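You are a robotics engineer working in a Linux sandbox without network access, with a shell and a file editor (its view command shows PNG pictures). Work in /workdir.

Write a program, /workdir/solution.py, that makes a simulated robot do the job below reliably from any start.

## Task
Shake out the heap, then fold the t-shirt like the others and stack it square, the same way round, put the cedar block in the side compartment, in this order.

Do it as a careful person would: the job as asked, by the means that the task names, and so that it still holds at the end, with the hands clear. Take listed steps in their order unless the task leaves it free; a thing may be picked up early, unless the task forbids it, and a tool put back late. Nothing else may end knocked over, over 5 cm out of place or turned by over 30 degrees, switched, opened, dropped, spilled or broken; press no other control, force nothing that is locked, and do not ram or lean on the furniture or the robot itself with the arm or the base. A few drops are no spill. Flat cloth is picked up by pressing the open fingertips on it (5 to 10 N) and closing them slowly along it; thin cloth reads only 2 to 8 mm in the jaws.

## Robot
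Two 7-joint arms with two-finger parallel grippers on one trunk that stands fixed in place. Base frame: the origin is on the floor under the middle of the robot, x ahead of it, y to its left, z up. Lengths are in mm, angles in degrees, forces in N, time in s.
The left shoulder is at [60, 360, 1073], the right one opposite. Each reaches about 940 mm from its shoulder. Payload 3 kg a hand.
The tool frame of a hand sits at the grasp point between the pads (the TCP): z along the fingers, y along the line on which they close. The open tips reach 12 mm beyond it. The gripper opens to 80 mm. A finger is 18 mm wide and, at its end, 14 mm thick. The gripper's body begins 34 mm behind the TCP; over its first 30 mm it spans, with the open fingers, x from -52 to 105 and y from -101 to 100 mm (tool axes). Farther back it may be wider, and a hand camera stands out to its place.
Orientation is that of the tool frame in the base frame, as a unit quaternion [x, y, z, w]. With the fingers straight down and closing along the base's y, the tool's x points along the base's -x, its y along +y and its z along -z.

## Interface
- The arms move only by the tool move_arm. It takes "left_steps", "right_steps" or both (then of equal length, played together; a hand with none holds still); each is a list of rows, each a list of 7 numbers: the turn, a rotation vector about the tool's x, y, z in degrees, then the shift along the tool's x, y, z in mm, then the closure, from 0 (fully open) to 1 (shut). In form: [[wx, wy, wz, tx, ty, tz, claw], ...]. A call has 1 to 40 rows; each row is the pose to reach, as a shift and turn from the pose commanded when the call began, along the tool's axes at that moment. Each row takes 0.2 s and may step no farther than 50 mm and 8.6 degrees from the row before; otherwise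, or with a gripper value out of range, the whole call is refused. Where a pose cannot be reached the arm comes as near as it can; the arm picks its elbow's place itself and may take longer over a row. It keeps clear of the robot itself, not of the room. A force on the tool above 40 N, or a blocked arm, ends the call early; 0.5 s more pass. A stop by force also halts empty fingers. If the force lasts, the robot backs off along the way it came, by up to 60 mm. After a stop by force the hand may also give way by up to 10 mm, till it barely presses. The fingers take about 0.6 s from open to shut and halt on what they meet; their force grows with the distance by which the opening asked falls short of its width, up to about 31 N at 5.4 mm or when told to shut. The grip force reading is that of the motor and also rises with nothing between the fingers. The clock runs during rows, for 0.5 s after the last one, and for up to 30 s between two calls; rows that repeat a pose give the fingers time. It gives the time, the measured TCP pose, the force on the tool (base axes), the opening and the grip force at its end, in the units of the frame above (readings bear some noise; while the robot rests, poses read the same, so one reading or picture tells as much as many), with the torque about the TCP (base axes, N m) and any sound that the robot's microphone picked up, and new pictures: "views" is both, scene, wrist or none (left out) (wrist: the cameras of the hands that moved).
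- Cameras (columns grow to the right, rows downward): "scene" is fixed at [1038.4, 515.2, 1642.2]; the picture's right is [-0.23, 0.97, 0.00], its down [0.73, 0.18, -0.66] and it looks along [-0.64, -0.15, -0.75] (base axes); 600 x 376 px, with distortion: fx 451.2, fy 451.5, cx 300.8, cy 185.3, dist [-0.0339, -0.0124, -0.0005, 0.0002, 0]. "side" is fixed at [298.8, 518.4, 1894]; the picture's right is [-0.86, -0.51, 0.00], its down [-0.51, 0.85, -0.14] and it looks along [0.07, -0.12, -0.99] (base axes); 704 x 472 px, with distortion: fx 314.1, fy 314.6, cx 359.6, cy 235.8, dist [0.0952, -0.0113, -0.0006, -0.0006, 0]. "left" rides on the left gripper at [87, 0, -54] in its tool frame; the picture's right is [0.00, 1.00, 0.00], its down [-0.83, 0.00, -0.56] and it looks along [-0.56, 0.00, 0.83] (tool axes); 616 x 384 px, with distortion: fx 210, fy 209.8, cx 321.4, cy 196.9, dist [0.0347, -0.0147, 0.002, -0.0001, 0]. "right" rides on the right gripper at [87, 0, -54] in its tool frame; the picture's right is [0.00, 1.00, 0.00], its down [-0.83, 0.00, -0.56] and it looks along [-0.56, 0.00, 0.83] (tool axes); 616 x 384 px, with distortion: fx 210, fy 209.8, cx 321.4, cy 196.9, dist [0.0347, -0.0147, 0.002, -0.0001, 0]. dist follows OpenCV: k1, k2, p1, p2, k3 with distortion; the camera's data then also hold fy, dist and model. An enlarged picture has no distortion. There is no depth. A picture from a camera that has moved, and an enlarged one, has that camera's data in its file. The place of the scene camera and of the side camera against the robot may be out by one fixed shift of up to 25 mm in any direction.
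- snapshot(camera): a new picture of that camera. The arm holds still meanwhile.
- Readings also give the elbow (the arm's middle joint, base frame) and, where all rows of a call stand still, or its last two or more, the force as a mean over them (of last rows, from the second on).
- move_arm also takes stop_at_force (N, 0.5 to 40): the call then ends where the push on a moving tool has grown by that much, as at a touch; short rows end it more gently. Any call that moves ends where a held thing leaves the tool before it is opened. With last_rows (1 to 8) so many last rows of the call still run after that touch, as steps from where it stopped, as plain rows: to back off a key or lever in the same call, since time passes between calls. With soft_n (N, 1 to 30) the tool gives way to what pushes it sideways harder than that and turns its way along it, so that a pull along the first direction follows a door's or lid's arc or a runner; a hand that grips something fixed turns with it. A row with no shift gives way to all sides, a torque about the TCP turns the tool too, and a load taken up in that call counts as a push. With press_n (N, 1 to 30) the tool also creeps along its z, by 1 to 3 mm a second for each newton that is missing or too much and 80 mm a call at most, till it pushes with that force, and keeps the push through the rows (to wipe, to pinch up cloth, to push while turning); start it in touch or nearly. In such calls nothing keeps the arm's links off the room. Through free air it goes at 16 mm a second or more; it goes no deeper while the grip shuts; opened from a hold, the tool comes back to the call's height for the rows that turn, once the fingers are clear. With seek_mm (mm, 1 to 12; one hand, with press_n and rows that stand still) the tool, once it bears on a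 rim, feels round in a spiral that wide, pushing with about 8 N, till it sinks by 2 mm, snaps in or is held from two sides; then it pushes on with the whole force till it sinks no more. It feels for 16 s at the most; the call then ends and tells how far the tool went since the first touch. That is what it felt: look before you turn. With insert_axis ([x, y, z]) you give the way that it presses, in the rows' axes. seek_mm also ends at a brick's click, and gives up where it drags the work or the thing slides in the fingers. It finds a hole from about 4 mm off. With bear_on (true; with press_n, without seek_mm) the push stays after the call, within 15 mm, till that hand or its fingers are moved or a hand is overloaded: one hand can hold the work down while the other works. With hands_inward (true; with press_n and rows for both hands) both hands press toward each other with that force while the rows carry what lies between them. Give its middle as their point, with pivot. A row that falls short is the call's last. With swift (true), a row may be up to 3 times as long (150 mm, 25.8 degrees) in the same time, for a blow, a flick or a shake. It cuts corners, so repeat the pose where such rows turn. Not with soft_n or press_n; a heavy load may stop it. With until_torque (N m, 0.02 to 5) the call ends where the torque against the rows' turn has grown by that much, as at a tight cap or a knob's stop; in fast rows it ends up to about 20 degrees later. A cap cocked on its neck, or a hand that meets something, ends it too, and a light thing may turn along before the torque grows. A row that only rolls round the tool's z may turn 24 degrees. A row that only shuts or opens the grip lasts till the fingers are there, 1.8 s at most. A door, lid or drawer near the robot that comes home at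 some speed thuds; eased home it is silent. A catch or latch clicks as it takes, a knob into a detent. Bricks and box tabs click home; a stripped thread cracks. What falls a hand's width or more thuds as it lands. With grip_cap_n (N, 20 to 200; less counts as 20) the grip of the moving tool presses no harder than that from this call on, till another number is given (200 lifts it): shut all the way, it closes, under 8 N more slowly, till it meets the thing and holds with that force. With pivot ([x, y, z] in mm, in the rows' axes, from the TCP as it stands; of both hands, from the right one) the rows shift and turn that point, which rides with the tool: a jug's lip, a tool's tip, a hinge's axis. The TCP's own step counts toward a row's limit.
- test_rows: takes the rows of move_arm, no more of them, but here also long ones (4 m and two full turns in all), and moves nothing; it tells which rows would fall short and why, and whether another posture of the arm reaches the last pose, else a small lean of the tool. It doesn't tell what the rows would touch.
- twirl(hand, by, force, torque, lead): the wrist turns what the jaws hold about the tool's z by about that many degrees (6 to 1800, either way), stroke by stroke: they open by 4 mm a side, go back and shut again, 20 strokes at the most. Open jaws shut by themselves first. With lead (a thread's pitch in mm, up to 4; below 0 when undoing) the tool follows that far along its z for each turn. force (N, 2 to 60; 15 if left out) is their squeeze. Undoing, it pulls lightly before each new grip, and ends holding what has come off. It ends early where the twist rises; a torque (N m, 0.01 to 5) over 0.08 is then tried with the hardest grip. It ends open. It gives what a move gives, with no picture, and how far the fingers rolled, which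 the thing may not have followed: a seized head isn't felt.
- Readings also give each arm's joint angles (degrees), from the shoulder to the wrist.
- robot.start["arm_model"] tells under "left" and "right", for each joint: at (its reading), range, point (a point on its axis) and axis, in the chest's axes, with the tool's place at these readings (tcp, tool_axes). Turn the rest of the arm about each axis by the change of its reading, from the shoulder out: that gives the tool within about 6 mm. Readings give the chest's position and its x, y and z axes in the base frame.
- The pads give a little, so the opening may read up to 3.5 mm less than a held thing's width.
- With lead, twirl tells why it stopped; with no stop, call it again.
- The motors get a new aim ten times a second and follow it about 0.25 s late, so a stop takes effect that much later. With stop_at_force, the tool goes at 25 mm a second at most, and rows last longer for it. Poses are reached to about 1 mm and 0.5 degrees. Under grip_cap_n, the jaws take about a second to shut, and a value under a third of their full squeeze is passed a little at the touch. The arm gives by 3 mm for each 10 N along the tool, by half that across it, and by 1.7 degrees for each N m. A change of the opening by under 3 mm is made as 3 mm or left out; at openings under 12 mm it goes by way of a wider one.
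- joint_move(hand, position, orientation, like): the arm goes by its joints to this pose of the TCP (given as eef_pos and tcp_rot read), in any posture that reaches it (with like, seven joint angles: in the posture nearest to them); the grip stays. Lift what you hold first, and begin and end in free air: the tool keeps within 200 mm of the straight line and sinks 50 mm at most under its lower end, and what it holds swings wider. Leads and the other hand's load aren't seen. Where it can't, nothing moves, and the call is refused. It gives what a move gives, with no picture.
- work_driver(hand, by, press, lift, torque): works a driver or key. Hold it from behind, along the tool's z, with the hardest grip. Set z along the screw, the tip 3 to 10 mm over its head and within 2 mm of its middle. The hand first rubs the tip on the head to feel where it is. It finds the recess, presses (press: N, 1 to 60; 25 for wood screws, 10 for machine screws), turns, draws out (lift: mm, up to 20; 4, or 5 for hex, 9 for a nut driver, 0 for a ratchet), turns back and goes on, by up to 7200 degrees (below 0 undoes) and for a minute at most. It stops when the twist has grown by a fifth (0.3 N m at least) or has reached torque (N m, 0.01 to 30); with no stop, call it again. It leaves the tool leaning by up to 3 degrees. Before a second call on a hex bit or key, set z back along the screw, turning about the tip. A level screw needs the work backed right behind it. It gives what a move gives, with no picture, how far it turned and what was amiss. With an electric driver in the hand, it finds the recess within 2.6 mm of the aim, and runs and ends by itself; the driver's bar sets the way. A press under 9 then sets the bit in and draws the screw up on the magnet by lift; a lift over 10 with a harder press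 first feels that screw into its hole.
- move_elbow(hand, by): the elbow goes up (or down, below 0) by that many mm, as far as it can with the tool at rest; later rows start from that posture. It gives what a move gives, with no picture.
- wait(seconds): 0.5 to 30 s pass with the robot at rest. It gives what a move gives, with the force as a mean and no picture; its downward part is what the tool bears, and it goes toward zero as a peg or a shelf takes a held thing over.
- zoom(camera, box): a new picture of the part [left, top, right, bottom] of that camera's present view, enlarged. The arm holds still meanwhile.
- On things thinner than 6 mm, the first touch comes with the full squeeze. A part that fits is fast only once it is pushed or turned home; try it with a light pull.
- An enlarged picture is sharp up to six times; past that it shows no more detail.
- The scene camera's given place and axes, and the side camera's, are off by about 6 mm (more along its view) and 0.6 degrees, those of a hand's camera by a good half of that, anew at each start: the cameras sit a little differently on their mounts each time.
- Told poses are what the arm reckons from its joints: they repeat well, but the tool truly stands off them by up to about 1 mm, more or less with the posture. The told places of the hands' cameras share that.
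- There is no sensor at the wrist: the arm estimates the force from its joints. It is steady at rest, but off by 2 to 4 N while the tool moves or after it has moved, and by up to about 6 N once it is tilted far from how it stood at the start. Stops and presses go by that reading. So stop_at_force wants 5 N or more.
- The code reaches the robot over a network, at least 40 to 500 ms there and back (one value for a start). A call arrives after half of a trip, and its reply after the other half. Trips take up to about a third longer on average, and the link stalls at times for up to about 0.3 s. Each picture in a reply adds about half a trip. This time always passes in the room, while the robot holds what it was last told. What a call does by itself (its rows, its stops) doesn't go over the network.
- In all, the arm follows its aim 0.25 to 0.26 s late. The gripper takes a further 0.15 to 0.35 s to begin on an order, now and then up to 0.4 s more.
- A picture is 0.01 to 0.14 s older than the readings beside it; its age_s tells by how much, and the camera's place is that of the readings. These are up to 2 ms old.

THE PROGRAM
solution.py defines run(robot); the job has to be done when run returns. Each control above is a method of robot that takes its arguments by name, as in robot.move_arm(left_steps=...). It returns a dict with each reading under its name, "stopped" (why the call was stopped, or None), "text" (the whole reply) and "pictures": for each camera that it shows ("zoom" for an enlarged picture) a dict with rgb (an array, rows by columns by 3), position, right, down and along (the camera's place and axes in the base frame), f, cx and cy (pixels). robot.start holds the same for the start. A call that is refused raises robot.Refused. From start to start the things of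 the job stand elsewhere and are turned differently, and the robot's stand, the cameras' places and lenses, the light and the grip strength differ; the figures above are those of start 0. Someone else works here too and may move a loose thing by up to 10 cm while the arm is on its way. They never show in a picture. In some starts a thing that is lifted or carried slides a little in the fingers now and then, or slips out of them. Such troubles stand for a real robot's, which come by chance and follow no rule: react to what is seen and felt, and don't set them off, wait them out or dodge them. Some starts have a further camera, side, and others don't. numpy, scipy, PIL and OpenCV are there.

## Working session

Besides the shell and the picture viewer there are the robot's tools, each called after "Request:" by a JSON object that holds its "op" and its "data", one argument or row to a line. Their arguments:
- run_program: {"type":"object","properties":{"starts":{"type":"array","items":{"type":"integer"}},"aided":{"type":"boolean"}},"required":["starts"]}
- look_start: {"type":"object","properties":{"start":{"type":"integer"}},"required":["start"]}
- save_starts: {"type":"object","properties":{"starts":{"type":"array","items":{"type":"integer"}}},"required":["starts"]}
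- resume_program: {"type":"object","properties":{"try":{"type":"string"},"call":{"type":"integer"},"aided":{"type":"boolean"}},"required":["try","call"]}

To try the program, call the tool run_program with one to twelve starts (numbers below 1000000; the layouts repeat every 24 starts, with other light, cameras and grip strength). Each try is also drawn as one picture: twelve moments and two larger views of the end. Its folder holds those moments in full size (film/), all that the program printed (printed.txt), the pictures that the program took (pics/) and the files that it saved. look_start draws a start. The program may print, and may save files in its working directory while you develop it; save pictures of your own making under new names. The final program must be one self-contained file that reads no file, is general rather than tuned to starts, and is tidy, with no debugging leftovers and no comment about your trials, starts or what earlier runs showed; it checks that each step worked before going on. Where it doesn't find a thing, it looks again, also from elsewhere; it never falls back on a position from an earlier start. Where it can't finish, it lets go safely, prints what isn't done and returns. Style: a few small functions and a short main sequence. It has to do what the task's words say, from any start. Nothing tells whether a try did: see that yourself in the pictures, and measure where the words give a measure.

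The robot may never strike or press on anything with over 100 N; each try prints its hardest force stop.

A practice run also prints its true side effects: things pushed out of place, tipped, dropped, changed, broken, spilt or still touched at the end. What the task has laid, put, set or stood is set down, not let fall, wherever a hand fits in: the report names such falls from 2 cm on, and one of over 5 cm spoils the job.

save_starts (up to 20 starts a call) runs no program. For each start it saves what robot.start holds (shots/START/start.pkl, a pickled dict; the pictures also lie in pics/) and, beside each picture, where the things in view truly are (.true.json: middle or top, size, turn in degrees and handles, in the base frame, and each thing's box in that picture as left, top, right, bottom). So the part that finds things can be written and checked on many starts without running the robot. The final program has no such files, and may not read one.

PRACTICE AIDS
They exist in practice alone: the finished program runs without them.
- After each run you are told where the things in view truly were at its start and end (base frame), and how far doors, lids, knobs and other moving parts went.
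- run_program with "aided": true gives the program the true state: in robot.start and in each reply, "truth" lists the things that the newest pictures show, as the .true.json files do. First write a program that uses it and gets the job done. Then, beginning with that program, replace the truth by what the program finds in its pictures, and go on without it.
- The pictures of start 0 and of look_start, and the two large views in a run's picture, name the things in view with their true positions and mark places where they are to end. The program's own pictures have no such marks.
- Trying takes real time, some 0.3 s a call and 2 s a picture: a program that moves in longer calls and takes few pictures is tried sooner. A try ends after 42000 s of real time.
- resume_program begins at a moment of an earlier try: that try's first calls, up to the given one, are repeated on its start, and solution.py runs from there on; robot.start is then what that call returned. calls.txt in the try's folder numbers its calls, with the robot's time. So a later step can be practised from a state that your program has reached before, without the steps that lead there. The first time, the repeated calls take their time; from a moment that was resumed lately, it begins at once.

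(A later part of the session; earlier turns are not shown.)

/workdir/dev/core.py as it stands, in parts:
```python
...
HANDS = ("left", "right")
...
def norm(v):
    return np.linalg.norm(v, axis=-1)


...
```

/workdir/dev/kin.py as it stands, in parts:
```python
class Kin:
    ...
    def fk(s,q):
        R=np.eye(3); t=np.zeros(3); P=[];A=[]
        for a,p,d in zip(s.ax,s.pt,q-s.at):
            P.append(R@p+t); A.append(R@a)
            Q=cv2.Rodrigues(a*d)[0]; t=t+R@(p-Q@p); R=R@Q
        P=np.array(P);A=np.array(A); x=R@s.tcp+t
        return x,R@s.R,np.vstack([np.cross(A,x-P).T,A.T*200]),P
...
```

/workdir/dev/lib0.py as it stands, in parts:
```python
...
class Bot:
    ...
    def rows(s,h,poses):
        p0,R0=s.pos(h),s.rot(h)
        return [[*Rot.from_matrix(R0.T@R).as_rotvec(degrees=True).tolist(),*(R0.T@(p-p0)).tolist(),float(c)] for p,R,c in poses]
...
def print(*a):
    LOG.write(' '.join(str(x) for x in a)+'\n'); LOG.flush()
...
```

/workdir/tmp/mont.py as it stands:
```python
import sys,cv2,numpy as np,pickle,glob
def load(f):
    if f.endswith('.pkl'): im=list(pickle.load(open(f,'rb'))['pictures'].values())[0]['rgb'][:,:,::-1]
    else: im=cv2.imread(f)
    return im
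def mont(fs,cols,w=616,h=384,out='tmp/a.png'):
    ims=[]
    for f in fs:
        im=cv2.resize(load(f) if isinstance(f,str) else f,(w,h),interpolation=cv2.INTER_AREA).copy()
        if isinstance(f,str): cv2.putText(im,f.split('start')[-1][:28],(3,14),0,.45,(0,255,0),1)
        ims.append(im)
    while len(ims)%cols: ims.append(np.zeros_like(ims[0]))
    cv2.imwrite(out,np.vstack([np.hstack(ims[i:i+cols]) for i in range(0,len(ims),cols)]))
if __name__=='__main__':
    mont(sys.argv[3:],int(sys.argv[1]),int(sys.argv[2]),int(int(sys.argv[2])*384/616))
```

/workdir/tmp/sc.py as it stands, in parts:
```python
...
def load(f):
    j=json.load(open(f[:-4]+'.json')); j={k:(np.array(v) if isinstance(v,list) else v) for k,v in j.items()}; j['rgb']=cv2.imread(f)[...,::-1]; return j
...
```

```bash
cd /workdir && for n in 128 120; do grep -v 'move_arm None\|^  File\|^    ' runs/016_start$n/log.txt | tail -12 | cut -c1-330; done; sed -n '/^neck/,$p' runs/016_start134/log.txt | grep  'move_arm None\|zoom\|^[a-z]' | cut -c1-150; python3 - <<'E'
import sys,glob; sys.path.insert(0,'tmp')
from mont import mont
fs=[sorted(glob.glob(f'runs/016_start{n}/film/*'))[-1] for n in (128,120)]
print(sorted(glob.glob('runs/016_start128/film/*')))
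E
```

```text
  #91 t=239.3 (6417) 4 L[ 546  446 1146] F[-1  1  1] o79.8 j[ 13   2 -23 103   1  96   0] 
  #92 zoom left [[438, -361, 781], [520, -397, 782], [534, -67, 781], [617, -66, 796]] [603  12 782] 0.54 815.0
tray 0.128 [ 484.   440.4 -112.7]
  #93 t=243.6 (6430) 8 L[ 453 -150  935] F[0 1 0] o67.9 j[ 50  21   3 114 -15  34  45] 
  #94 t=247.9 (6440) joint_move R[ 612 -209  936] F[2 1 2] o79.4 j[  -2   20   17  111    2   61 -147] 
  #95 t=249.5 (6445) 1 R[ 612 -209  936] F[2 1 2] o67.5 j[  -3   20   17  112    2   61 -148] 
  #96 t=252.4 (6469) 4 L[ 482 -164  812] F[-1  1  1] o67.9 j[ 51  39   0 107 -18  24  47] R[ 582 -198  811] F[ 0  2 -1] o67.5 j[   9   29    6  119    8   44 -151] 
  #97 t=258.2 (6617) 12 L[ 485 -166  799] F[0 2 4] o5.9 j[ 51  41   0 106 -19  23  47] R[ 580 -198  799] F[1 1 4] o7.3 j[  10   30    6  119    7   42 -150] stopped in row 10 (left hand): the held thing left the tool; the commanded pose is now the measured one
  #98 t=259.4 (6651) 4 L[ 484 -166  804] F[-1  0  1] o4.2 j[ 51  40   0 106 -18  23  47] R[ 580 -196  804] F[0 0 0] o6.6 j[   9   30    7  119    7   43 -150] stopped in row 2 (left hand): the arm was blocked (arm near the other arm); the commanded pose is now the meas
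Traceback (most recent call last):
<run_path>.Failure: stopped in row 2 (left hand): the arm was blocked (arm near the other arm); the commanded pose is now the measured one

  #65 zoom left [[559, 333, 782], [286, 394, 729], [307, 677, 781], [637, 636, 781]] [460 756 782] 0.87 805.0
band [37 57 31 14 10  3 -3 -5 -5 -4 -1  0  0 -4 -5  3  5  6  6  6  6 10 12  8]
neck [460.9 768.1  83.8] [552.4 339.1] [291.4 408.1] 270 396
ends {'left': ([370.9, 739. ]), 'right': ([338.1, 399.5])}
  #66 t=160.0 (4879) 5 L[370 738 934] F[ 3 -1  0] o39.8 j[-38   2 -12 139   0  39  34] 
  #68 t=162.9 (4886) 10 R[336 384 937] F[1 0 1] o39.8 j[ 58  53  19  60 -15  63  -9] 
  #69 t=164.4 (4899) 4 L[372 739 803] F[ 0 -1  1] o39.8 j[-40  21  -9 138   9  21  28] R[339 401 803] F[0 1 1] o39.8 j[ 61  70  17  49 -16  57 -10] 
  #70 t=168.9 (5017) 8 L[372 740 794] F[0 1 7] o2.1 j[-41  23  -9 138  10  20  27] R[339 403 796] F[0 1 8] o2.3 j[ 62  72  16  48 -16  56 -10] 
  #71 t=170.1 (5050) 10 L[372 739 858] F[ 1 -1  2] o2.1 j[-38  13 -12 140   7  26  29] R[339 405 861] F[0 0 3] o2.1 j[ 60  62  17  58 -17  52  -8] stopped in row 3 (left hand): the arm was blocked (arm near the other arm); the commanded pose is now the meas
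Traceback (most recent call last):
<run_path>.Failure: stopped in row 3 (left hand): the arm was blocked (arm near the other arm); the commanded pose is now the measured one

neck [748.5 408.1  79.6] [799.5 -29.9] [493.5  45.1] 315 413
  #65 zoom left [[506, 51, 788], [793, -23, 782], [933, 249, 781], [537, 340, 781]] [740 395 782] 0.9 805.0
site [587.  -27.1  55. ] [246  41  65  25  43 344 122]
  #74 move_arm None [[632, 376, 953], [629, 329, 876], [683, 456, 1012], [578, 446, 1237]] [ 632  420 1245] 0.14 1342.0
  #75 move_arm None [[644, 387, 954], [610, 344, 877], [695, 435, 1009], [573, 438, 1236]] [ 637  418 1243] 0.13 1343.0
  #76 move_arm None [[596, 0, 887], [548, -11, 809], [670, 2, 946], [576, 59, 1174]] [ 610    4 1179] 0.13 1276.0
  #77 move_arm None [[634, 111, 793], [651, -2, 787], [783, 172, 781], [793, 356, 781]] [850 328 782] 0.52 830.0
  #82 zoom right [[634, 111, 793], [651, -2, 787], [783, 172, 781], [793, 356, 781]] [850 327 782] 0.52 830.0
tip right [657.1 -11.1]
site [599.8 283.5 -55.6] [ 60  86 172  59  55 341 105 188]
  #86 move_arm None [[554, 16, 1068], [662, -7, 1334], [608, -69, 1020], [676, 40, 844]] [693 -52 914] 0.14 1349.0
  #87 move_arm None [[575, 14, 1061], [662, -7, 1334], [625, -80, 1020], [663, 33, 844]] [695 -47 913] 0.13 1349.0
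  #88 move_arm None [[536, 246, 996], [605, 291, 1269], [649, 219, 958], [587, 323, 786]] [659 296 852] 0.13 1287.0
  #89 move_arm None [[672, 32, 782], [782, 20, 978], [718, 130, 781], [585, 314, 781]] [693 252 782] 0.32 993.0
  #91 zoom left [[672, 32, 782], [782, 21, 977], [718, 130, 781], [585, 314, 781]] [693 252 782] 0.33 992.0
tip left [615.9 355. ]
site [583.6 189.1 -20.6] [104 166 313  93 114 212 101]
  #95 move_arm None [[703, 142, 962], [794, 4, 1198], [754, 150, 908], [577, 378, 1156]] [ 648  335 1037] 0.27 1212.0
  #96 move_arm None [[642, 126, 964], [606, -34, 1197], [686, 99, 903], [735, 377, 1160]] [ 750  298 1039] 0.27 1215.0
taut 419 509
  #99 move_arm None [[657, 131, 1021], [589, -79, 1197], [708, 81, 947], [742, 405, 1159]] [ 758  301 1053] 0.27 1216.0
  #100 move_arm None [[647, 131, 792], [684, -111, 891], [654, 99, 781], [837, 369, 851]] [796 288 782] 0.38 909.0
  #104 zoom left [[632, 120, 792], [684, -111, 891], [635, 88, 781], [822, 303, 788]] [799 255 782] 0.41 906.0
tip left [682.4 171.4]
site [879.7 134.2 168.6] [ 57  76 252  31  53 198 103 178  31]
  #108 move_arm None [[657, 154, 1191], [683, -116, 1243], [672, 176, 1158], [652, 210, 990]] [ 673  207 1128] 0.23 1258.0
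  #109 move_arm None [[708, 295, 1193], [681, 25, 1245], [720, 313, 1163], [717, 374, 989]] [ 734  353 1135] 0.22 1261.0
taut 303 370
  #112 move_arm None [[716, 264, 1221], [674, -7, 1245], [723, 327, 1167], [823, 261, 937]] [ 773  377 1128] 0.19 1261.0
  #113 move_arm None [[549, 300, 792], [503, 31, 788], [606, 344, 781], [896, 228, 787]] [708 395 785] 0.54 814.0
  #118 zoom left [[551, 299, 799], [507, 42, 788], [602, 338, 781], [896, 228, 786]] [711 396 782] 0.54 816.0
flat 0.57 [703.5 252.6 171. ]
['runs/016_start128/film/00_0s.png', 'runs/016_start128/film/01_37s.png', 'runs/016_start128/film/02_49s.png', 'runs/016_start128/film/03_70s.png', 'runs/016_start128/film/04_84s.png', 'runs/016_start128/film/05_99s.png', 'runs/016_start128/film/06_119s.png', 'runs/016_start128/film/07_133s.png', 'runs/016_start128/film/08_164s.png', 'runs/016_start128/film/09_195s.png', 'runs/016_start128/film/10_224s.png', 'runs/016_start128/film/11_260s.png']
```

```bash
cd /workdir && cat dev/kin.py; python3 - <<'E'
import pickle,numpy as np
s=pickle.load(open('shots/1/start.pkl','rb'))
for h in('left','right'):
    m=s['arm_model'][h]; print(h,{k:v for k,v in m.items() if k!='joints'})
    for j in m['joints']: print('  ',j)
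E
grep -l 'near the other arm' runs/*/log.txt; grep -h 'near the other arm' runs/*/log.txt | grep '#' | cut -c1-260
```

```text
class Kin:
    def __init__(s,start,h):
        m=start['arm_model'][h]; c=np.array(start['chest position'])
        s.at=np.radians(m['at']); s.rng=np.radians(m['range']); s.pt=np.array(m['point'])+c
        s.ax=np.array([unit(a) for a in m['axis']]); s.tcp=np.array(m['tcp'])+c; s.R=np.array(m['tool_axes']).T
    def fk(s,q):
        R=np.eye(3); t=np.zeros(3); P=[];A=[]
        for a,p,d in zip(s.ax,s.pt,q-s.at):
            P.append(R@p+t); A.append(R@a)
            Q=cv2.Rodrigues(a*d)[0]; t=t+R@(p-Q@p); R=R@Q
        P=np.array(P);A=np.array(A); x=R@s.tcp+t
        return x,R@s.R,np.vstack([np.cross(A,x-P).T,A.T*200]),P
    def ik(s,p,R,q=None,it=60):
        q=s.at.copy() if q is None else q.copy()
        lo,hi=s.rng[:,0]+.03,s.rng[:,1]-.03
        for i in range(it):
            x,Q,J,_=s.fk(q)
            e=np.r_[p-x,200*cv2.Rodrigues(R@Q.T)[0].ravel()]
            n=np.linalg.norm(e)
            if n<.5: break
            e*=min(1,80/n)
            w=np.ones(7)
            for k in range(2):
                Jw=J*w; dq=Jw.T@np.linalg.solve(Jw@Jw.T+400*np.eye(6),e)*w
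                w=np.where((q+dq<lo)|(q+dq>hi),0.02,w)
            q=np.clip(q+dq,lo,hi)
        return q,n
left {'at': [30.6, -2.61, 5.34, 126.22, 0.29, 56.38, 35.73], 'range': [[-164.0, 164.0], [-99.0, 99.0], [-164.0, 164.0], [6.0, 174.0], [-164.0, 164.0], [-33.0, 179.0], [-209.0, 119.0]], 'point': [[60.0, 360.0, 0.0], [60.0, 360.0, 0.0], [47.6, 367.3, 315.7], [114.3, 319.0, 319.4], [410.6, 105.0, 175.5], [410.6, 105.0, 175.5], [482.0, 53.6, 68.5]], 'axis': [[0.0, 0.0, -1.0], [0.509, 0.8608, 0.0], [0.0392, -0.0232, -0.999], [0.5868, 0.8097, 0.0042], [-0.6757, 0.4868, 0.5536], [0.5845, 0.8114, 0.0], [0.0, 0.0001, 1.0]], 'slides': [False, False, False, False, False, False, False], 'tcp': [482.0, 53.5, -31.5], 'tool_axes': [[-1.0, 0.0007, 0.0], [0.0007, 1.0, -0.0001], [0.0, -0.0001, -1.0]]}
runs/014_start102/log.txt
runs/016_start120/log.txt
runs/016_start128/log.txt
  #104 t=240.9 (5807) 11 L[658 208 798] F[ 1 -1  2] o6.6 j[ 13  36   2 112  -2  32 -49] R[715  90 797] F[-2  1  0] o7.6 j[ 19  70  27  53 -19  58 -68] stopped in row 1 (left hand): the arm was blocked (arm near the other arm); the commanded pose is now the mea
  #71 t=170.1 (5050) 10 L[372 739 858] F[ 1 -1  2] o2.1 j[-38  13 -12 140   7  26  29] R[339 405 861] F[0 0 3] o2.1 j[ 60  62  17  58 -17  52  -8] stopped in row 3 (left hand): the arm was blocked (arm near the other arm); the commanded pose is now the meas
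  #98 t=259.4 (6651) 4 L[ 484 -166  804] F[-1  0  1] o4.2 j[ 51  40   0 106 -18  23  47] R[ 580 -196  804] F[0 0 0] o6.6 j[   9   30    7  119    7   43 -150] stopped in row 2 (left hand): the arm was blocked (arm near the other arm); the commanded pose is nowTraceback (most recent call last):
  File "<stdin>", line 5, in <module>
KeyError: 'joints'
```

```bash
cd /workdir && cat > tmp/cl.py <<'E'
# link distances of logged two-arm states
from lib import *
exec(open('dev/kin.py').read())
st=pickle.load(open('shots/1/start.pkl','rb')); K={h:Kin(st,h) for h in HANDS}
def chain(h,j):
    x,R,_,P=K[h].fk(np.radians(j)); f=R[:,2]
    pts={'base':(P[0]-[0,0,330],P[0]),'upper':(P[1],P[2]),'elb':(P[2],P[3]),'fore':(P[3],P[4]),'wrist':(P[4],x-207*f),'neck':(x-250*f,x-100*f),'palm':(x-60*f-80*R[:,1],x-60*f+80*R[:,1])}
    return {k:np.linspace(a,b,12) for k,(a,b) in pts.items()}
def dists(jl,jr):
    A,B=chain('left',jl),chain('right',jr)
    return sorted((round(norm(A[a][:,None]-B[b][None]).min()),a,b) for a in A for b in B)
if __name__=='__main__':
  for f in sorted(glob.glob('runs/01[456]_*/log.txt')):
    J={}; rows=[]
    for l in open(f):
        ms=re.findall(r'([LR])\[[^\]]*\] F\[[^\]]*\] o[\d.]+ j\[([^\]]*)\]',l)
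        for h,j in ms: J[h]=np.array(j.split(),float)
        if ms and len(J)==2:
            d=[x for x in dists(J['L'],J['R']) if not (x[1] in('palm','neck') and x[2] in('palm','neck'))]
            tag='BLOCK' if 'other arm' in l else 'short' if 'out of reach' in l else ''
            rows.append((d[0][0],l.split()[0],tag,d[:3],int(J['L'][2]),int(J['R'][2])))
    for r in rows:
        if r[2] or r==min(rows): print(f[5:-8],*r)
E
python3 tmp/cl.py
```

```text
014_start101 113 #106  [(113, 'neck', 'wrist'), (113, 'wrist', 'neck'), (113, 'wrist', 'wrist')] 2 50
014_start102 153 #103  [(153, 'wrist', 'neck'), (156, 'neck', 'wrist'), (156, 'wrist', 'wrist')] 2 27
014_start102 153 #104 BLOCK [(153, 'wrist', 'neck'), (156, 'neck', 'wrist'), (156, 'wrist', 'wrist')] 2 27
014_start104 157 #40  [(157, 'fore', 'palm'), (226, 'fore', 'neck'), (240, 'fore', 'wrist')] -24 15
014_start107 380 #6  [(380, 'wrist', 'palm'), (389, 'fore', 'palm'), (451, 'wrist', 'neck')] 17 15
014_start110 103 #107  [(103, 'neck', 'wrist'), (103, 'wrist', 'neck'), (103, 'wrist', 'wrist')] 1 78
014_start111 167 #68  [(167, 'palm', 'wrist'), (176, 'palm', 'fore'), (186, 'wrist', 'neck')] 3 18
014_start112 109 #100 BLOCK [(109, 'neck', 'wrist'), (109, 'wrist', 'neck'), (109, 'wrist', 'wrist')] 16 78
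014_start112 100 #101 BLOCK [(100, 'neck', 'wrist'), (100, 'wrist', 'neck'), (101, 'wrist', 'wrist')] 16 77
014_start112 105 #102 BLOCK [(105, 'neck', 'wrist'), (105, 'wrist', 'neck'), (105, 'wrist', 'wrist')] 16 76
014_start112 105 #103 BLOCK [(105, 'neck', 'wrist'), (105, 'wrist', 'neck'), (105, 'wrist', 'wrist')] 16 76
014_start118 103 #103  [(103, 'wrist', 'neck'), (103, 'wrist', 'wrist'), (104, 'neck', 'wrist')] 1 59
014_start96 113 #54  [(113, 'fore', 'neck'), (130, 'fore', 'wrist'), (136, 'fore', 'palm')] -28 5
014_start97 143 #100 BLOCK [(143, 'neck', 'wrist'), (143, 'wrist', 'neck'), (143, 'wrist', 'wrist')] 1 70
014_start97 136 #101 BLOCK [(136, 'neck', 'wrist'), (136, 'wrist', 'neck'), (136, 'wrist', 'wrist')] 1 70
014_start97 136 #102 BLOCK [(136, 'neck', 'wrist'), (136, 'wrist', 'neck'), (136, 'wrist', 'wrist')] 1 70
014_start97 136 #103 BLOCK [(136, 'neck', 'wrist'), (136, 'wrist', 'neck'), (136, 'wrist', 'wrist')] 1 70
014_start98 205 #34  [(205, 'palm', 'wrist'), (227, 'palm', 'fore'), (246, 'wrist', 'neck')] 4 11
014_start99 150 #59 BLOCK [(150, 'base', 'palm'), (182, 'base', 'wrist'), (186, 'base', 'neck')] 66 29
014_start99 150 #62 BLOCK [(150, 'base', 'palm'), (186, 'base', 'wrist'), (190, 'base', 'neck')] 62 29
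014_start99 150 #63 BLOCK [(150, 'base', 'palm'), (186, 'base', 'wrist'), (190, 'base', 'neck')] 65 29
014_start99 150 #65 BLOCK [(150, 'base', 'palm'), (186, 'base', 'wrist'), (190, 'base', 'neck')] 69 29
014_start99 150 #66 BLOCK [(150, 'base', 'palm'), (186, 'base', 'wrist'), (190, 'base', 'neck')] 69 29
014_start99 150 #67 BLOCK [(150, 'base', 'palm'), (186, 'base', 'wrist'), (190, 'base', 'neck')] 69 29
014_start99 150 #68 BLOCK [(150, 'base', 'palm'), (186, 'base', 'wrist'), (190, 'base', 'neck')] 69 29
014_start99 132 #72 BLOCK [(132, 'base', 'palm'), (169, 'base', 'neck'), (169, 'base', 'wrist')] 37 45
014_start99 132 #73 BLOCK [(132, 'base', 'palm'), (169, 'base', 'neck'), (169, 'base', 'wrist')] 37 45
014_start99 132 #74 BLOCK [(132, 'base', 'palm'), (169, 'base', 'neck'), (169, 'base', 'wrist')] 37 45
014_start99 132 #75 BLOCK [(132, 'base', 'palm'), (169, 'base', 'neck'), (169, 'base', 'wrist')] 37 45
016_start120 165 #52  [(165, 'fore', 'palm'), (165, 'wrist', 'palm'), (242, 'fore', 'neck')] -17 6
016_start120 204 #60 BLOCK [(204, 'base', 'wrist'), (204, 'upper', 'wrist'), (205, 'base', 'fore')] 81 12
016_start120 202 #71 BLOCK [(202, 'base', 'palm'), (246, 'fore', 'neck'), (258, 'fore', 'wrist')] -12 17
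016_start121 189 #32  [(189, 'fore', 'palm'), (210, 'elb', 'palm'), (241, 'upper', 'palm')] -17 6
016_start122 196 #34  [(196, 'palm', 'wrist'), (221, 'palm', 'fore'), (245, 'wrist', 'neck')] 2 10
016_start124 185 #34  [(185, 'palm', 'wrist'), (201, 'palm', 'fore'), (223, 'wrist', 'neck')] 2 12
016_start125 190 #34  [(190, 'palm', 'wrist'), (215, 'palm', 'fore'), (233, 'neck', 'wrist')] 3 11
016_start126 150 #70  [(150, 'fore', 'palm'), (205, 'fore', 'neck'), (220, 'fore', 'wrist')] 9 23
016_start128 122 #98 BLOCK [(122, 'neck', 'fore'), (125, 'wrist', 'fore'), (130, 'neck', 'wrist')] 0 7
016_start130 185 #122  [(185, 'wrist', 'palm'), (241, 'neck', 'fore'), (263, 'wrist', 'neck')] -4 -25
016_start131 166 #95 BLOCK [(166, 'neck', 'fore'), (169, 'wrist', 'fore'), (170, 'neck', 'wrist')] 4 38
016_start131 163 #97  [(163, 'neck', 'fore'), (163, 'wrist', 'fore'), (164, 'neck', 'wrist')] 3 38
016_start134 180 #34  [(180, 'palm', 'wrist'), (206, 'palm', 'fore'), (219, 'wrist', 'neck')] 2 13
016_start135 156 #50  [(156, 'wrist', 'palm'), (216, 'fore', 'palm'), (229, 'wrist', 'neck')] 4 5
016_start139 149 #101  [(149, 'fore', 'neck'), (149, 'wrist', 'neck'), (153, 'fore', 'wrist')] 22 -2
```

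```bash
cd /workdir && grep -h 'other arm' runs/016_start120/log.txt runs/016_start131/log.txt runs/014_start97/log.txt runs/014_start99/log.txt | cut -c1-400 | awk 'NR<7||NR==9||NR==10'; grep -v 'move_arm None' runs/016_start120/log.txt | sed -n '/#51 /,/#66 /p' | cut -c1-200; python3 - <<'E'
import sys,glob; sys.path.insert(0,'tmp')
from mont import mont
fs=[sorted(glob.glob(f'runs/016_start{n}/film/*'))[-1] for n in (128,120)]
mont(fs,2,800,500)
E
```

```text
  #60 t=148.2 (4848) 4 L[329 764 841] F[1 1 1] o24.2 j[-140   72   81  135  -86   70    5] R[273 400 861] F[1 1 0] o23.9 j[ 67  59  12  60 -12  59  83]  left hand out of reach, approached as far as the arm can: row 2 (row 2: the arm would meet the other arm; short by 21.0 mm and 0.0 degrees)
  #71 t=170.1 (5050) 10 L[372 739 858] F[ 1 -1  2] o2.1 j[-38  13 -12 140   7  26  29] R[339 405 861] F[0 0 3] o2.1 j[ 60  62  17  58 -17  52  -8] stopped in row 3 (left hand): the arm was blocked (arm near the other arm); the commanded pose is now the meas
<run_path>.Failure: stopped in row 3 (left hand): the arm was blocked (arm near the other arm); the commanded pose is now the measured one
  #95 t=222.2 (5457) 4 L[612 -88 833] F[ 0 -1 -1] o68.0 j[ 36  41   4  99 -14  27  29] R[ 715 -128  810] F[ 1 -3  0] o68.0 j[ -10   59   38   77  -26   66 -129]  left hand out of reach, approached as far as the arm can: row 4 (row 4: the arm would meet the other arm; short by 23.0 mm and 0.0 degrees)
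  #100 t=232.9 (5393) 9 R[712  55 922] F[ 3  0 -1] o40.1 j[  0  73  70  57 -64  84 -59]  right hand out of reach, approached as far as the arm can: row 9 (row 9: the arm would meet the other arm; short by 12.0 mm and 3.0 degrees)
  #101 t=234.6 (5400) 1 R[712  52 922] F[1 1 0] o40.1 j[  0  73  70  58 -64  83 -59]  right hand out of reach, approached as far as the arm can: row 1 (row 1: the arm would meet the other arm; short by 11.0 mm and 3.0 degrees)
  #59 t=141.3 (4213) 23 L[275 805 810] F[ 0 -7 -1] o3.1 j[-136   50   66  133  -73   46   40] R[242 406 806] F[3 6 2] o3.9 j[ 60  67  29  58 -31  58  34]  left hand out of reach, approached as far as the arm can: row 23 (row 23: the arm would meet the other arm; short by 12.0 mm and 0.0 degrees)
  #62 t=145.6 (4336) 4 L[268 803 855] F[0 0 0] o24.1 j[-132   29   62  138  -48   34   26]  left hand out of reach, approached as far as the arm can: row 2 (row 2: the arm would meet the other arm; short by 8.0 mm and 0.0 degrees)
  #51 t=120.2 (4148) 4 L[455 604 803] F[ 1 -1  2] o40.0 j[-10  19 -19 143  18  20 -13] 
  #52 t=123.5 (4242) 8 L[455 605 794] F[0 0 7] o2.1 j[-11  21 -17 142  19  18 -14] 
site [647.7 530.  171.3] [114  20  40   4  32 142 287   0  -1]
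  #53 t=127.8 (4350) 11 L[ 454  611 1254] F[ 2  0 -1] o2.1 j[ -6 -20 -22 112  -7  84   6] R[ 512  336 1256] F[ 0  1 -1] o2.9 j[53 37  7 51 -6 56 42] 
  #54 t=129.7 (4405) 6 L[ 497  696 1256] F[ 2 -2  1] o2.1 j[ -6  -4 -30  96  -2  84 -25] R[ 453  418 1258] F[1 0 0] o2.9 j[61 40  4 54 -4 35 69] 
  #55 t=133.0 (4493) 3 L[ 504  747 1257] F[ 1 -4 -1] o2.1 j[-10   5 -33  87   3  86 -32] R[ 445  367 1256] F[-1  5  0] o3.1 j[59 34  5 56 -4 54 67] stopped in row 3 (right hand): the force on the tool
taut 291 384
  #56 t=133.8 (4514) 1 L[ 503  742 1257] F[ 1 -4  0] o2.1 j[ -9   4 -33  88   2  86 -31] R[ 447  370 1257] F[0 3 0] o2.9 j[59 36  5 54 -4 55 67] 
  #57 t=136.3 (4558) 8 L[ 502  742 1257] F[ 0 -3  1] o2.1 j[-10   4 -32  88   2  86 -31] R[ 446  370 1259] F[1 4 1] o2.9 j[59 36  5 52 -4 56 67] 
  #58 t=144.5 (4744) 23 L[329 766 802] F[ 0 -3  0] o2.1 j[-119   39   56  136  -64   34   -1] R[273 402 800] F[0 4 0] o2.9 j[72 65  4 57 -4 55 80] 
  #59 t=145.8 (4800) 1 L[330 766 802] F[2 0 0] o24.2 j[-119   39   56  135  -64   34   -2] R[274 402 801] F[1 1 0] o23.9 j[72 65  4 57 -4 55 80] 
  #60 t=148.2 (4848) 4 L[329 764 841] F[1 1 1] o24.2 j[-140   72   81  135  -86   70    5] R[273 400 861] F[1 1 0] o23.9 j[ 67  59  12  60 -12  59  83]  left hand out of reach, approached as far as th
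  #61 t=149.9 (4852) 3 L[328 764 932] F[-1  0  0] o79.8 j[-144   69   94  135  -75   76    2] R[274 399 930] F[0 0 1] o79.8 j[ 67  54  13  59 -12  65  82] 
  #62 t=152.9 (4859) 11 R[ 675 -397 1186] F[-1  0  2] o79.8 j[  3  26  -9  64   2 108  -5] 
  #63 t=157.1 (4869) joint_move L[ 510  588 1215] F[ 1 -1  1] o79.8 j[-27   5   0  89   0 107   0] 
  #64 zoom left [[559, 333, 782], [286, 394, 729], [307, 677, 781], [637, 636, 781]] [460 756 782] 0.87 805.0
flat 0.87 [439.9 559.6  81. ]
  #65 zoom left [[559, 333, 782], [286, 394, 729], [307, 677, 781], [637, 636, 781]] [460 756 782] 0.87 805.0
band [37 57 31 14 10  3 -3 -5 -5 -4 -1  0  0 -4 -5  3  5  6  6  6  6 10 12  8]
neck [460.9 768.1  83.8] [552.4 339.1] [291.4 408.1] 270 396
ends {'left': ([370.9, 739. ]), 'right': ([338.1, 399.5])}
  #66 t=160.0 (4879) 5 L[370 738 934] F[ 3 -1  0] o39.8 j[-38   2 -12 139   0  39  34] 
```

View /workdir/tmp/a.png

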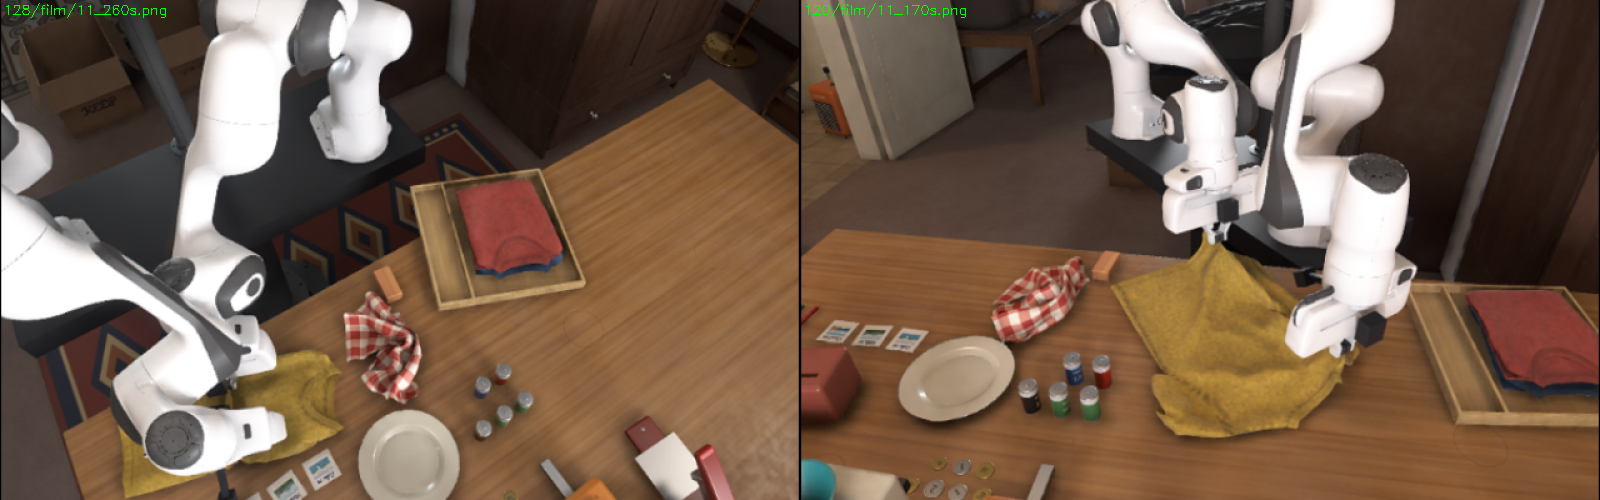

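```bash
cd /workdir && wc -l dev/*.py && cat dev/core.py
```

```text
   282 dev/core.py
   277 dev/core_014.py
   286 dev/core_old.py
    48 dev/d1.py
    18 dev/d2.py
    30 dev/dbg.py
    19 dev/e1.py
    28 dev/e2.py
    57 dev/e3.py
    91 dev/e4.py
    43 dev/e5.py
    40 dev/e6.py
    22 dev/e7.py
    48 dev/ex.py
    24 dev/g1.py
   571 dev/job.py
   552 dev/job_014.py
    27 dev/kin.py
    78 dev/lib0.py
   219 dev/see.py
   165 dev/see_014.py
  2925 total
"""Shake out a t-shirt, fold it, stack it on the pile and put the cedar block away.

Lengths are in mm and angles in degrees, in the base frame; heights count from the table top.
A hand's pose is the vector [x, y, z, yaw, lean_x, lean_y, claw]: yaw is the heading in which its
camera looks, and the lean is the level direction in which its fingers point, times their angle
from straight down. A site is [x, y, heading]; a spot is (ahead, leftward) from a site.
"""
from contextlib import suppress

import cv2
import numpy as np
from scipy import ndimage
from scipy.spatial.transform import Rotation

TABLE = 780.0
TRAY_HEIGHT, TRAY_FLOOR, TRAY_WALL, COMPARTMENT = 22, 5, 146, 113
PILE_HEIGHT = 46
BLOCK = (70, 34, 22)
STRIP_WIDTH, FOLD_LINE, LIFT_GAP, LIFT_TILT = 180, 220, 106, 14
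STRIP_AREA, TRAY_AREA = ((-205, 220), (-90, 90)), ((-150, 155), (-150, 150))

HANDS = ("left", "right")
SIDE = {"left": 1, "right": -1}
OTHER = {"left": "right", "right": "left"}
SHOULDER = {h: np.array([60.0, 360.0 * SIDE[h], 1073.0]) for h in HANDS}
MAX_SPAN = 706.0
CAMERA = np.array([87, 0, -54])
HAND_CORNERS = np.array([[x, y, z] for x, w, z in ((-32, 101, -34), (32, 101, -34), (105, 30, -38), (-52, 25, -34))
                         for y in (-w, w)], float)
OPEN, WIDE, PINCH, LOOSE, SHUT = 0.0, 0.15, 0.5, 0.7, 1.0


class Failure(Exception):
    """A step did not work."""


# ---------------------------------------------------------------- geometry

def norm(v):
    return np.linalg.norm(v, axis=-1)


def unit(v):
    return np.asarray(v, float) / np.maximum(norm(v), 1e-9)[..., None]


def way(angle):
    return np.stack([np.cos(np.radians(angle)), np.sin(np.radians(angle))], -1)


def heading(v):
    return np.degrees(np.arctan2(v[1], v[0]))


def wrap(angle, period=360):
    return (angle + period / 2) % period - period / 2


def above(xy, height):
    return np.array([xy[0], xy[1], TABLE + height])


def places(site, spots):
    """Where a list of spots lies, for one site or for many."""
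    spots, angle = np.asarray(spots, float), site[..., 2:]
    return site[..., None, :2] + spots[:, :1] * way(angle) + spots[:, 1:] * way(angle + 90)


def place(site, ahead, aside=0):
    return places(site, [(ahead, aside)])[..., 0, :]


def spots_of(site, points):
    """(ahead, leftward) of a list of points, from one site or from many."""
    offset = points - site[..., None, :2]
    return [(offset * way(site[..., 2:] + turn)).sum(-1) for turn in (0, 90)]


def grid(ahead, aside):
    aheads, asides = (np.linspace(*ends, int(np.ptp(ends) / 30) + 2) for ends in (ahead, aside))
    return [(a, b) for a in aheads for b in asides]


def outside(site, ahead, aside, points):
    """How far points lie outside a rectangle of spots."""
    a, b = spots_of(site, points)
    return np.max([min(ahead) - a, a - max(ahead), min(aside) - b, b - max(aside)], 0)


# ---------------------------------------------------------------- poses

def pose(point, yaw, lean=(0, 0), claw=OPEN):
    return np.array([*point, yaw, *lean, claw], float)


def shifted(q, by=(0, 0, 0), claw=None):
    return pose(q[:3] + by, q[3], q[4:6], q[6] if claw is None else claw)


def rotation(q):
    lean = cv2.Rodrigues(np.radians([q[5], -q[4], 0.0]))[0]
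    (c, s) = way(q[3])
    return lean @ np.array([[-c, -s, 0], [-s, c, 0], [0, 0, -1]])


def radius(hand, point):
    return norm(np.asarray(point)[..., :2] - SHOULDER[hand][:2])


def azimuth(hand, point):
    return heading(point[:2] - SHOULDER[hand][:2])


def span(hand, q):
    """Distance from the shoulder to the wrist's middle."""
    fingers = rotation(q)[:, 2]
    flange = q[:3] - 207 * fingers - SHOULDER[hand]
    along = flange @ fingers
    return np.hypot(along, norm(flange - along * fingers) - 88)


def feasible_yaw(hand, point, yaw):
    """The nearest yaw that the last joint allows."""
    out = azimuth(hand, point)
    return out + SIDE[hand] * np.clip(SIDE[hand] * (yaw - out), -180, 90)


def posture(hand, q):
    """Joint angles that reach about this pose with the elbow straight up."""
    fingers = rotation(q)[:, 2]
    flange = q[:3] - 207 * fingers - SHOULDER[hand]
    tilt = q[4:6] @ unit(flange[:2])
    wrist = np.array([norm(flange[:2]), flange[2]]) - 88 * way(tilt)
    far = np.clip(norm(wrist), 200, 718)
    upper = 75.4 - heading(wrist) - np.degrees(np.arccos((far ** 2 - 47624) / (653.2 * far)))
    elbow = 206.8 - np.degrees(np.arccos((260960 - far ** 2) / 256577))
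    return [-SIDE[hand] * heading(flange), upper, 0, elbow, 0, 180 - upper - elbow + tilt,
            SIDE[hand] * (q[3] - azimuth(hand, q))]


def reaching(hand, point, yaw, floor=0, lean=(0, 0)):
    """The holding pose at a point that leans outward no more than it must, drawn in if it is too far off."""
    out = way(azimuth(hand, point))
    for pull in range(0, 400, 5):
        for angle in range(3, int(45 + (point[2] - TABLE) / 6), 3):
            q = pose(point - [*(out * pull), 0], feasible_yaw(hand, point, yaw), lean + out * angle, SHUT)
            q[2] = max(q[2], TABLE + floor + 8 - (HAND_CORNERS @ rotation(q)[2]).min())
            if span(hand, q) < MAX_SPAN:
                return q
    raise Failure("a place is out of reach")


def gripping(hand, point, closing, yaw_wish, twist=90, tilts=range(-36, 25, 3)):
    """The pose whose fingertips come down level at a point and close along a heading, give or take a twist."""
    options = []
    for off in range(-twist, twist + 1, 10):
        for yaw in wrap(closing + 90, 180) + off + np.arange(-360, 361, 180):
            for tilt in tilts if abs(feasible_yaw(hand, point, yaw) - yaw) < 10 else ():
                q = pose(point, yaw, way(yaw) * tilt, PINCH)
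                strain = max(span(hand, q) - MAX_SPAN, 0)
                if strain < 12:
                    options.append((2 * abs(off) + abs(tilt) + 0.4 * abs(wrap(yaw - yaw_wish)) + 5 * strain, q))
    if not options:
        raise Failure("a place to grip is out of reach")
    return min(options, key=lambda option: option[0])[1]


def viewing(hand, target, height, yaw=None):
    """The pose whose camera looks at a point from as nearly overhead as the arm reaches."""
    out = way(azimuth(hand, target))
    yaw = azimuth(hand, target) if yaw is None else feasible_yaw(hand, target, yaw)
    for back in range(int(min(radius(hand, target) - 400, 0)), 900, 15):
        q = pose((0, 0, 0), yaw, out * np.degrees(np.arctan2(back, height)) - 21 * way(yaw))
        q[:3] = target + [*(-out * back), height] - rotation(q) @ CAMERA
        if span(hand, q) < MAX_SPAN - 15:
            return q
    raise Failure("a place is too far off to look at")


# ---------------------------------------------------------------- motion

class Arms:
    """The robot, moved through lists of poses."""

    def __init__(self, robot):
        self.robot, self.reply = robot, robot.start
        self.claw = {h: OPEN if robot.start[h + "_opening"] > 12 else SHUT for h in HANDS}
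        self.lens = {h: robot.snapshot(camera=h)["pictures"][h] for h in HANDS}

    def __getitem__(self, hand):
        """The hand's measured pose."""
        point = np.array(self.reply[hand + "_eef_pos"], float)
        axes = Rotation.from_quat(self.reply[hand + "_tcp_rot"]).as_matrix()
        lean = unit(axes[:2, 2]) * np.degrees(np.arctan2(norm(axes[:2, 2]), -axes[2, 2]))
        upright = rotation(pose(point, 0, lean)).T @ axes
        guess = azimuth(hand, point) + SIDE[hand] * self.reply[hand + "_joint angles"][6]
        return pose(point, guess + wrap(-heading(upright[:, 0]) - guess), lean, self.claw[hand])

    def opening(self, hand):
        return self.reply[hand + "_opening"]

    def holds(self, hand, least=0.35):
        return self.claw[hand] == SHUT and self.opening(hand) > least

    def grip(self, hands, claw):
        """Open or shut the fingers and move nothing else."""
        self.reply = self.robot.move_arm(**{h + "_steps": [[0, 0, 0, 0, 0, 0, claw]] for h in hands})
        self.claw.update(dict.fromkeys(hands, claw))

    def play(self, paths, **options):
        """Run equally long lists of up to 40 poses, one a row. Returns why they were stopped, if so."""
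        steps = {}
        for hand, path in paths.items():
            now = self[hand]
            axes = rotation(now)
            steps[hand + "_steps"] = [[*Rotation.from_matrix(axes.T @ rotation(q)).as_rotvec(degrees=True).tolist(),
                                       *((q[:3] - now[:3]) @ axes).tolist(), float(q[6])] for q in path]
        self.reply = self.robot.move_arm(**steps, **options)
        self.claw.update({hand: path[-1][6] for hand, path in paths.items()})
        return self.reply["stopped"]

    def move(self, goals, step=45.0, **options):
        """Take each hand through its list of poses, all in step. Returns True if a touch ended the move."""
        hands = list(goals)
        stops = np.stack([goals[h] for h in hands], 1)
        if step > 48:
            options["swift"] = True
        for _ in range(4):
            rows, legs = [np.array([self[h] for h in hands])], []
            for leg, stop in enumerate(stops):
                change = stop - rows[-1]
                size = np.maximum(norm(change[:, :3]), 5.7 * (abs(change[:, 3]) + norm(change[:, 4:6])) * min(step / 30, 1))
                part = np.linspace(rows[-1], stop, int(size.max() / step) + 2)[1:]
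                part[:, :, 6] = stop[:, 6]
                rows += list(part)
                legs += [leg] * len(part)
            rows = np.array(rows[1:41])
            stopped = self.play(dict(zip(hands, rows.swapaxes(0, 1))), **options)
            if stopped and "stop_at_force" in options:
                return True
            if stopped:
                raise Failure(stopped)
            miss = norm(np.concatenate([rows, stops[-1:]])[:, :, :4] - [self[h][:4] for h in hands]).max(1)
            if miss[-1] < 10 and len(legs) <= 40:
                return False
            stops = stops[legs[np.argmin(miss[:-1])]:]
        raise Failure("an arm could not get where it was to go")

    def go(self, hand, q):
        """Take an empty hand to a pose in free air, by the joints if it has to turn far or its elbow has sunk."""
        joints = self.reply[hand + "_joint angles"]
        if abs(q[3] - self[hand][3]) > 70 or abs(joints[2] * np.sin(np.radians(joints[1]))) > 12:
            try:
                self.reply = self.robot.joint_move(
                    hand=hand, position=q[:3].tolist(), like=[float(a) for a in posture(hand, q)],
                    orientation=Rotation.from_matrix(rotation(q)).as_quat().tolist())
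                if norm(self[hand][:3] - q[:3]) < 10 and self.claw[hand] == q[6]:
                    return
            except self.robot.Refused:
                pass
        self.move({hand: [q]}, step=90)

    def let_go(self, hands):
        """Open the fingers a little, and fully once they are clear."""
        self.grip(hands, LOOSE)
        clear = {h: shifted(self[h], (0, 0, 15) - 45 * rotation(self[h])[:, 2]) for h in hands}
        self.move({h: [q, shifted(q, (0, 0, 70), OPEN)] for h, q in clear.items()})

    def photo(self, hand, centre=None, size=0):
        """A picture from a hand's camera, enlarged round a circle if one is given."""
        if centre is None:
            return self.robot.snapshot(camera=hand)["pictures"][hand]
        q = self[hand]
        axes = rotation(q)
        camera = dict(self.lens[hand], position=q[:3] + axes @ CAMERA,
                      right=axes[:, 1], down=axes @ [-0.83, 0, -0.56], along=axes @ [-0.56, 0, 0.83])
        pixels = project(camera, [centre + [*(way(a) * size), 0] for a in range(0, 360, 30)])
        frame = np.array(camera["rgb"].shape[1::-1])
        half = frame * np.clip((np.ptp(pixels, axis=0) / frame).max(), 0.17, 1) / 2
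        middle = np.clip((pixels.min(0) + pixels.max(0)) / 2, half, frame - half)
        box = np.round([*(middle - half), *(middle + half)]).astype(int).tolist()
        return self.robot.zoom(camera=hand, box=box)["pictures"]["zoom"]
```

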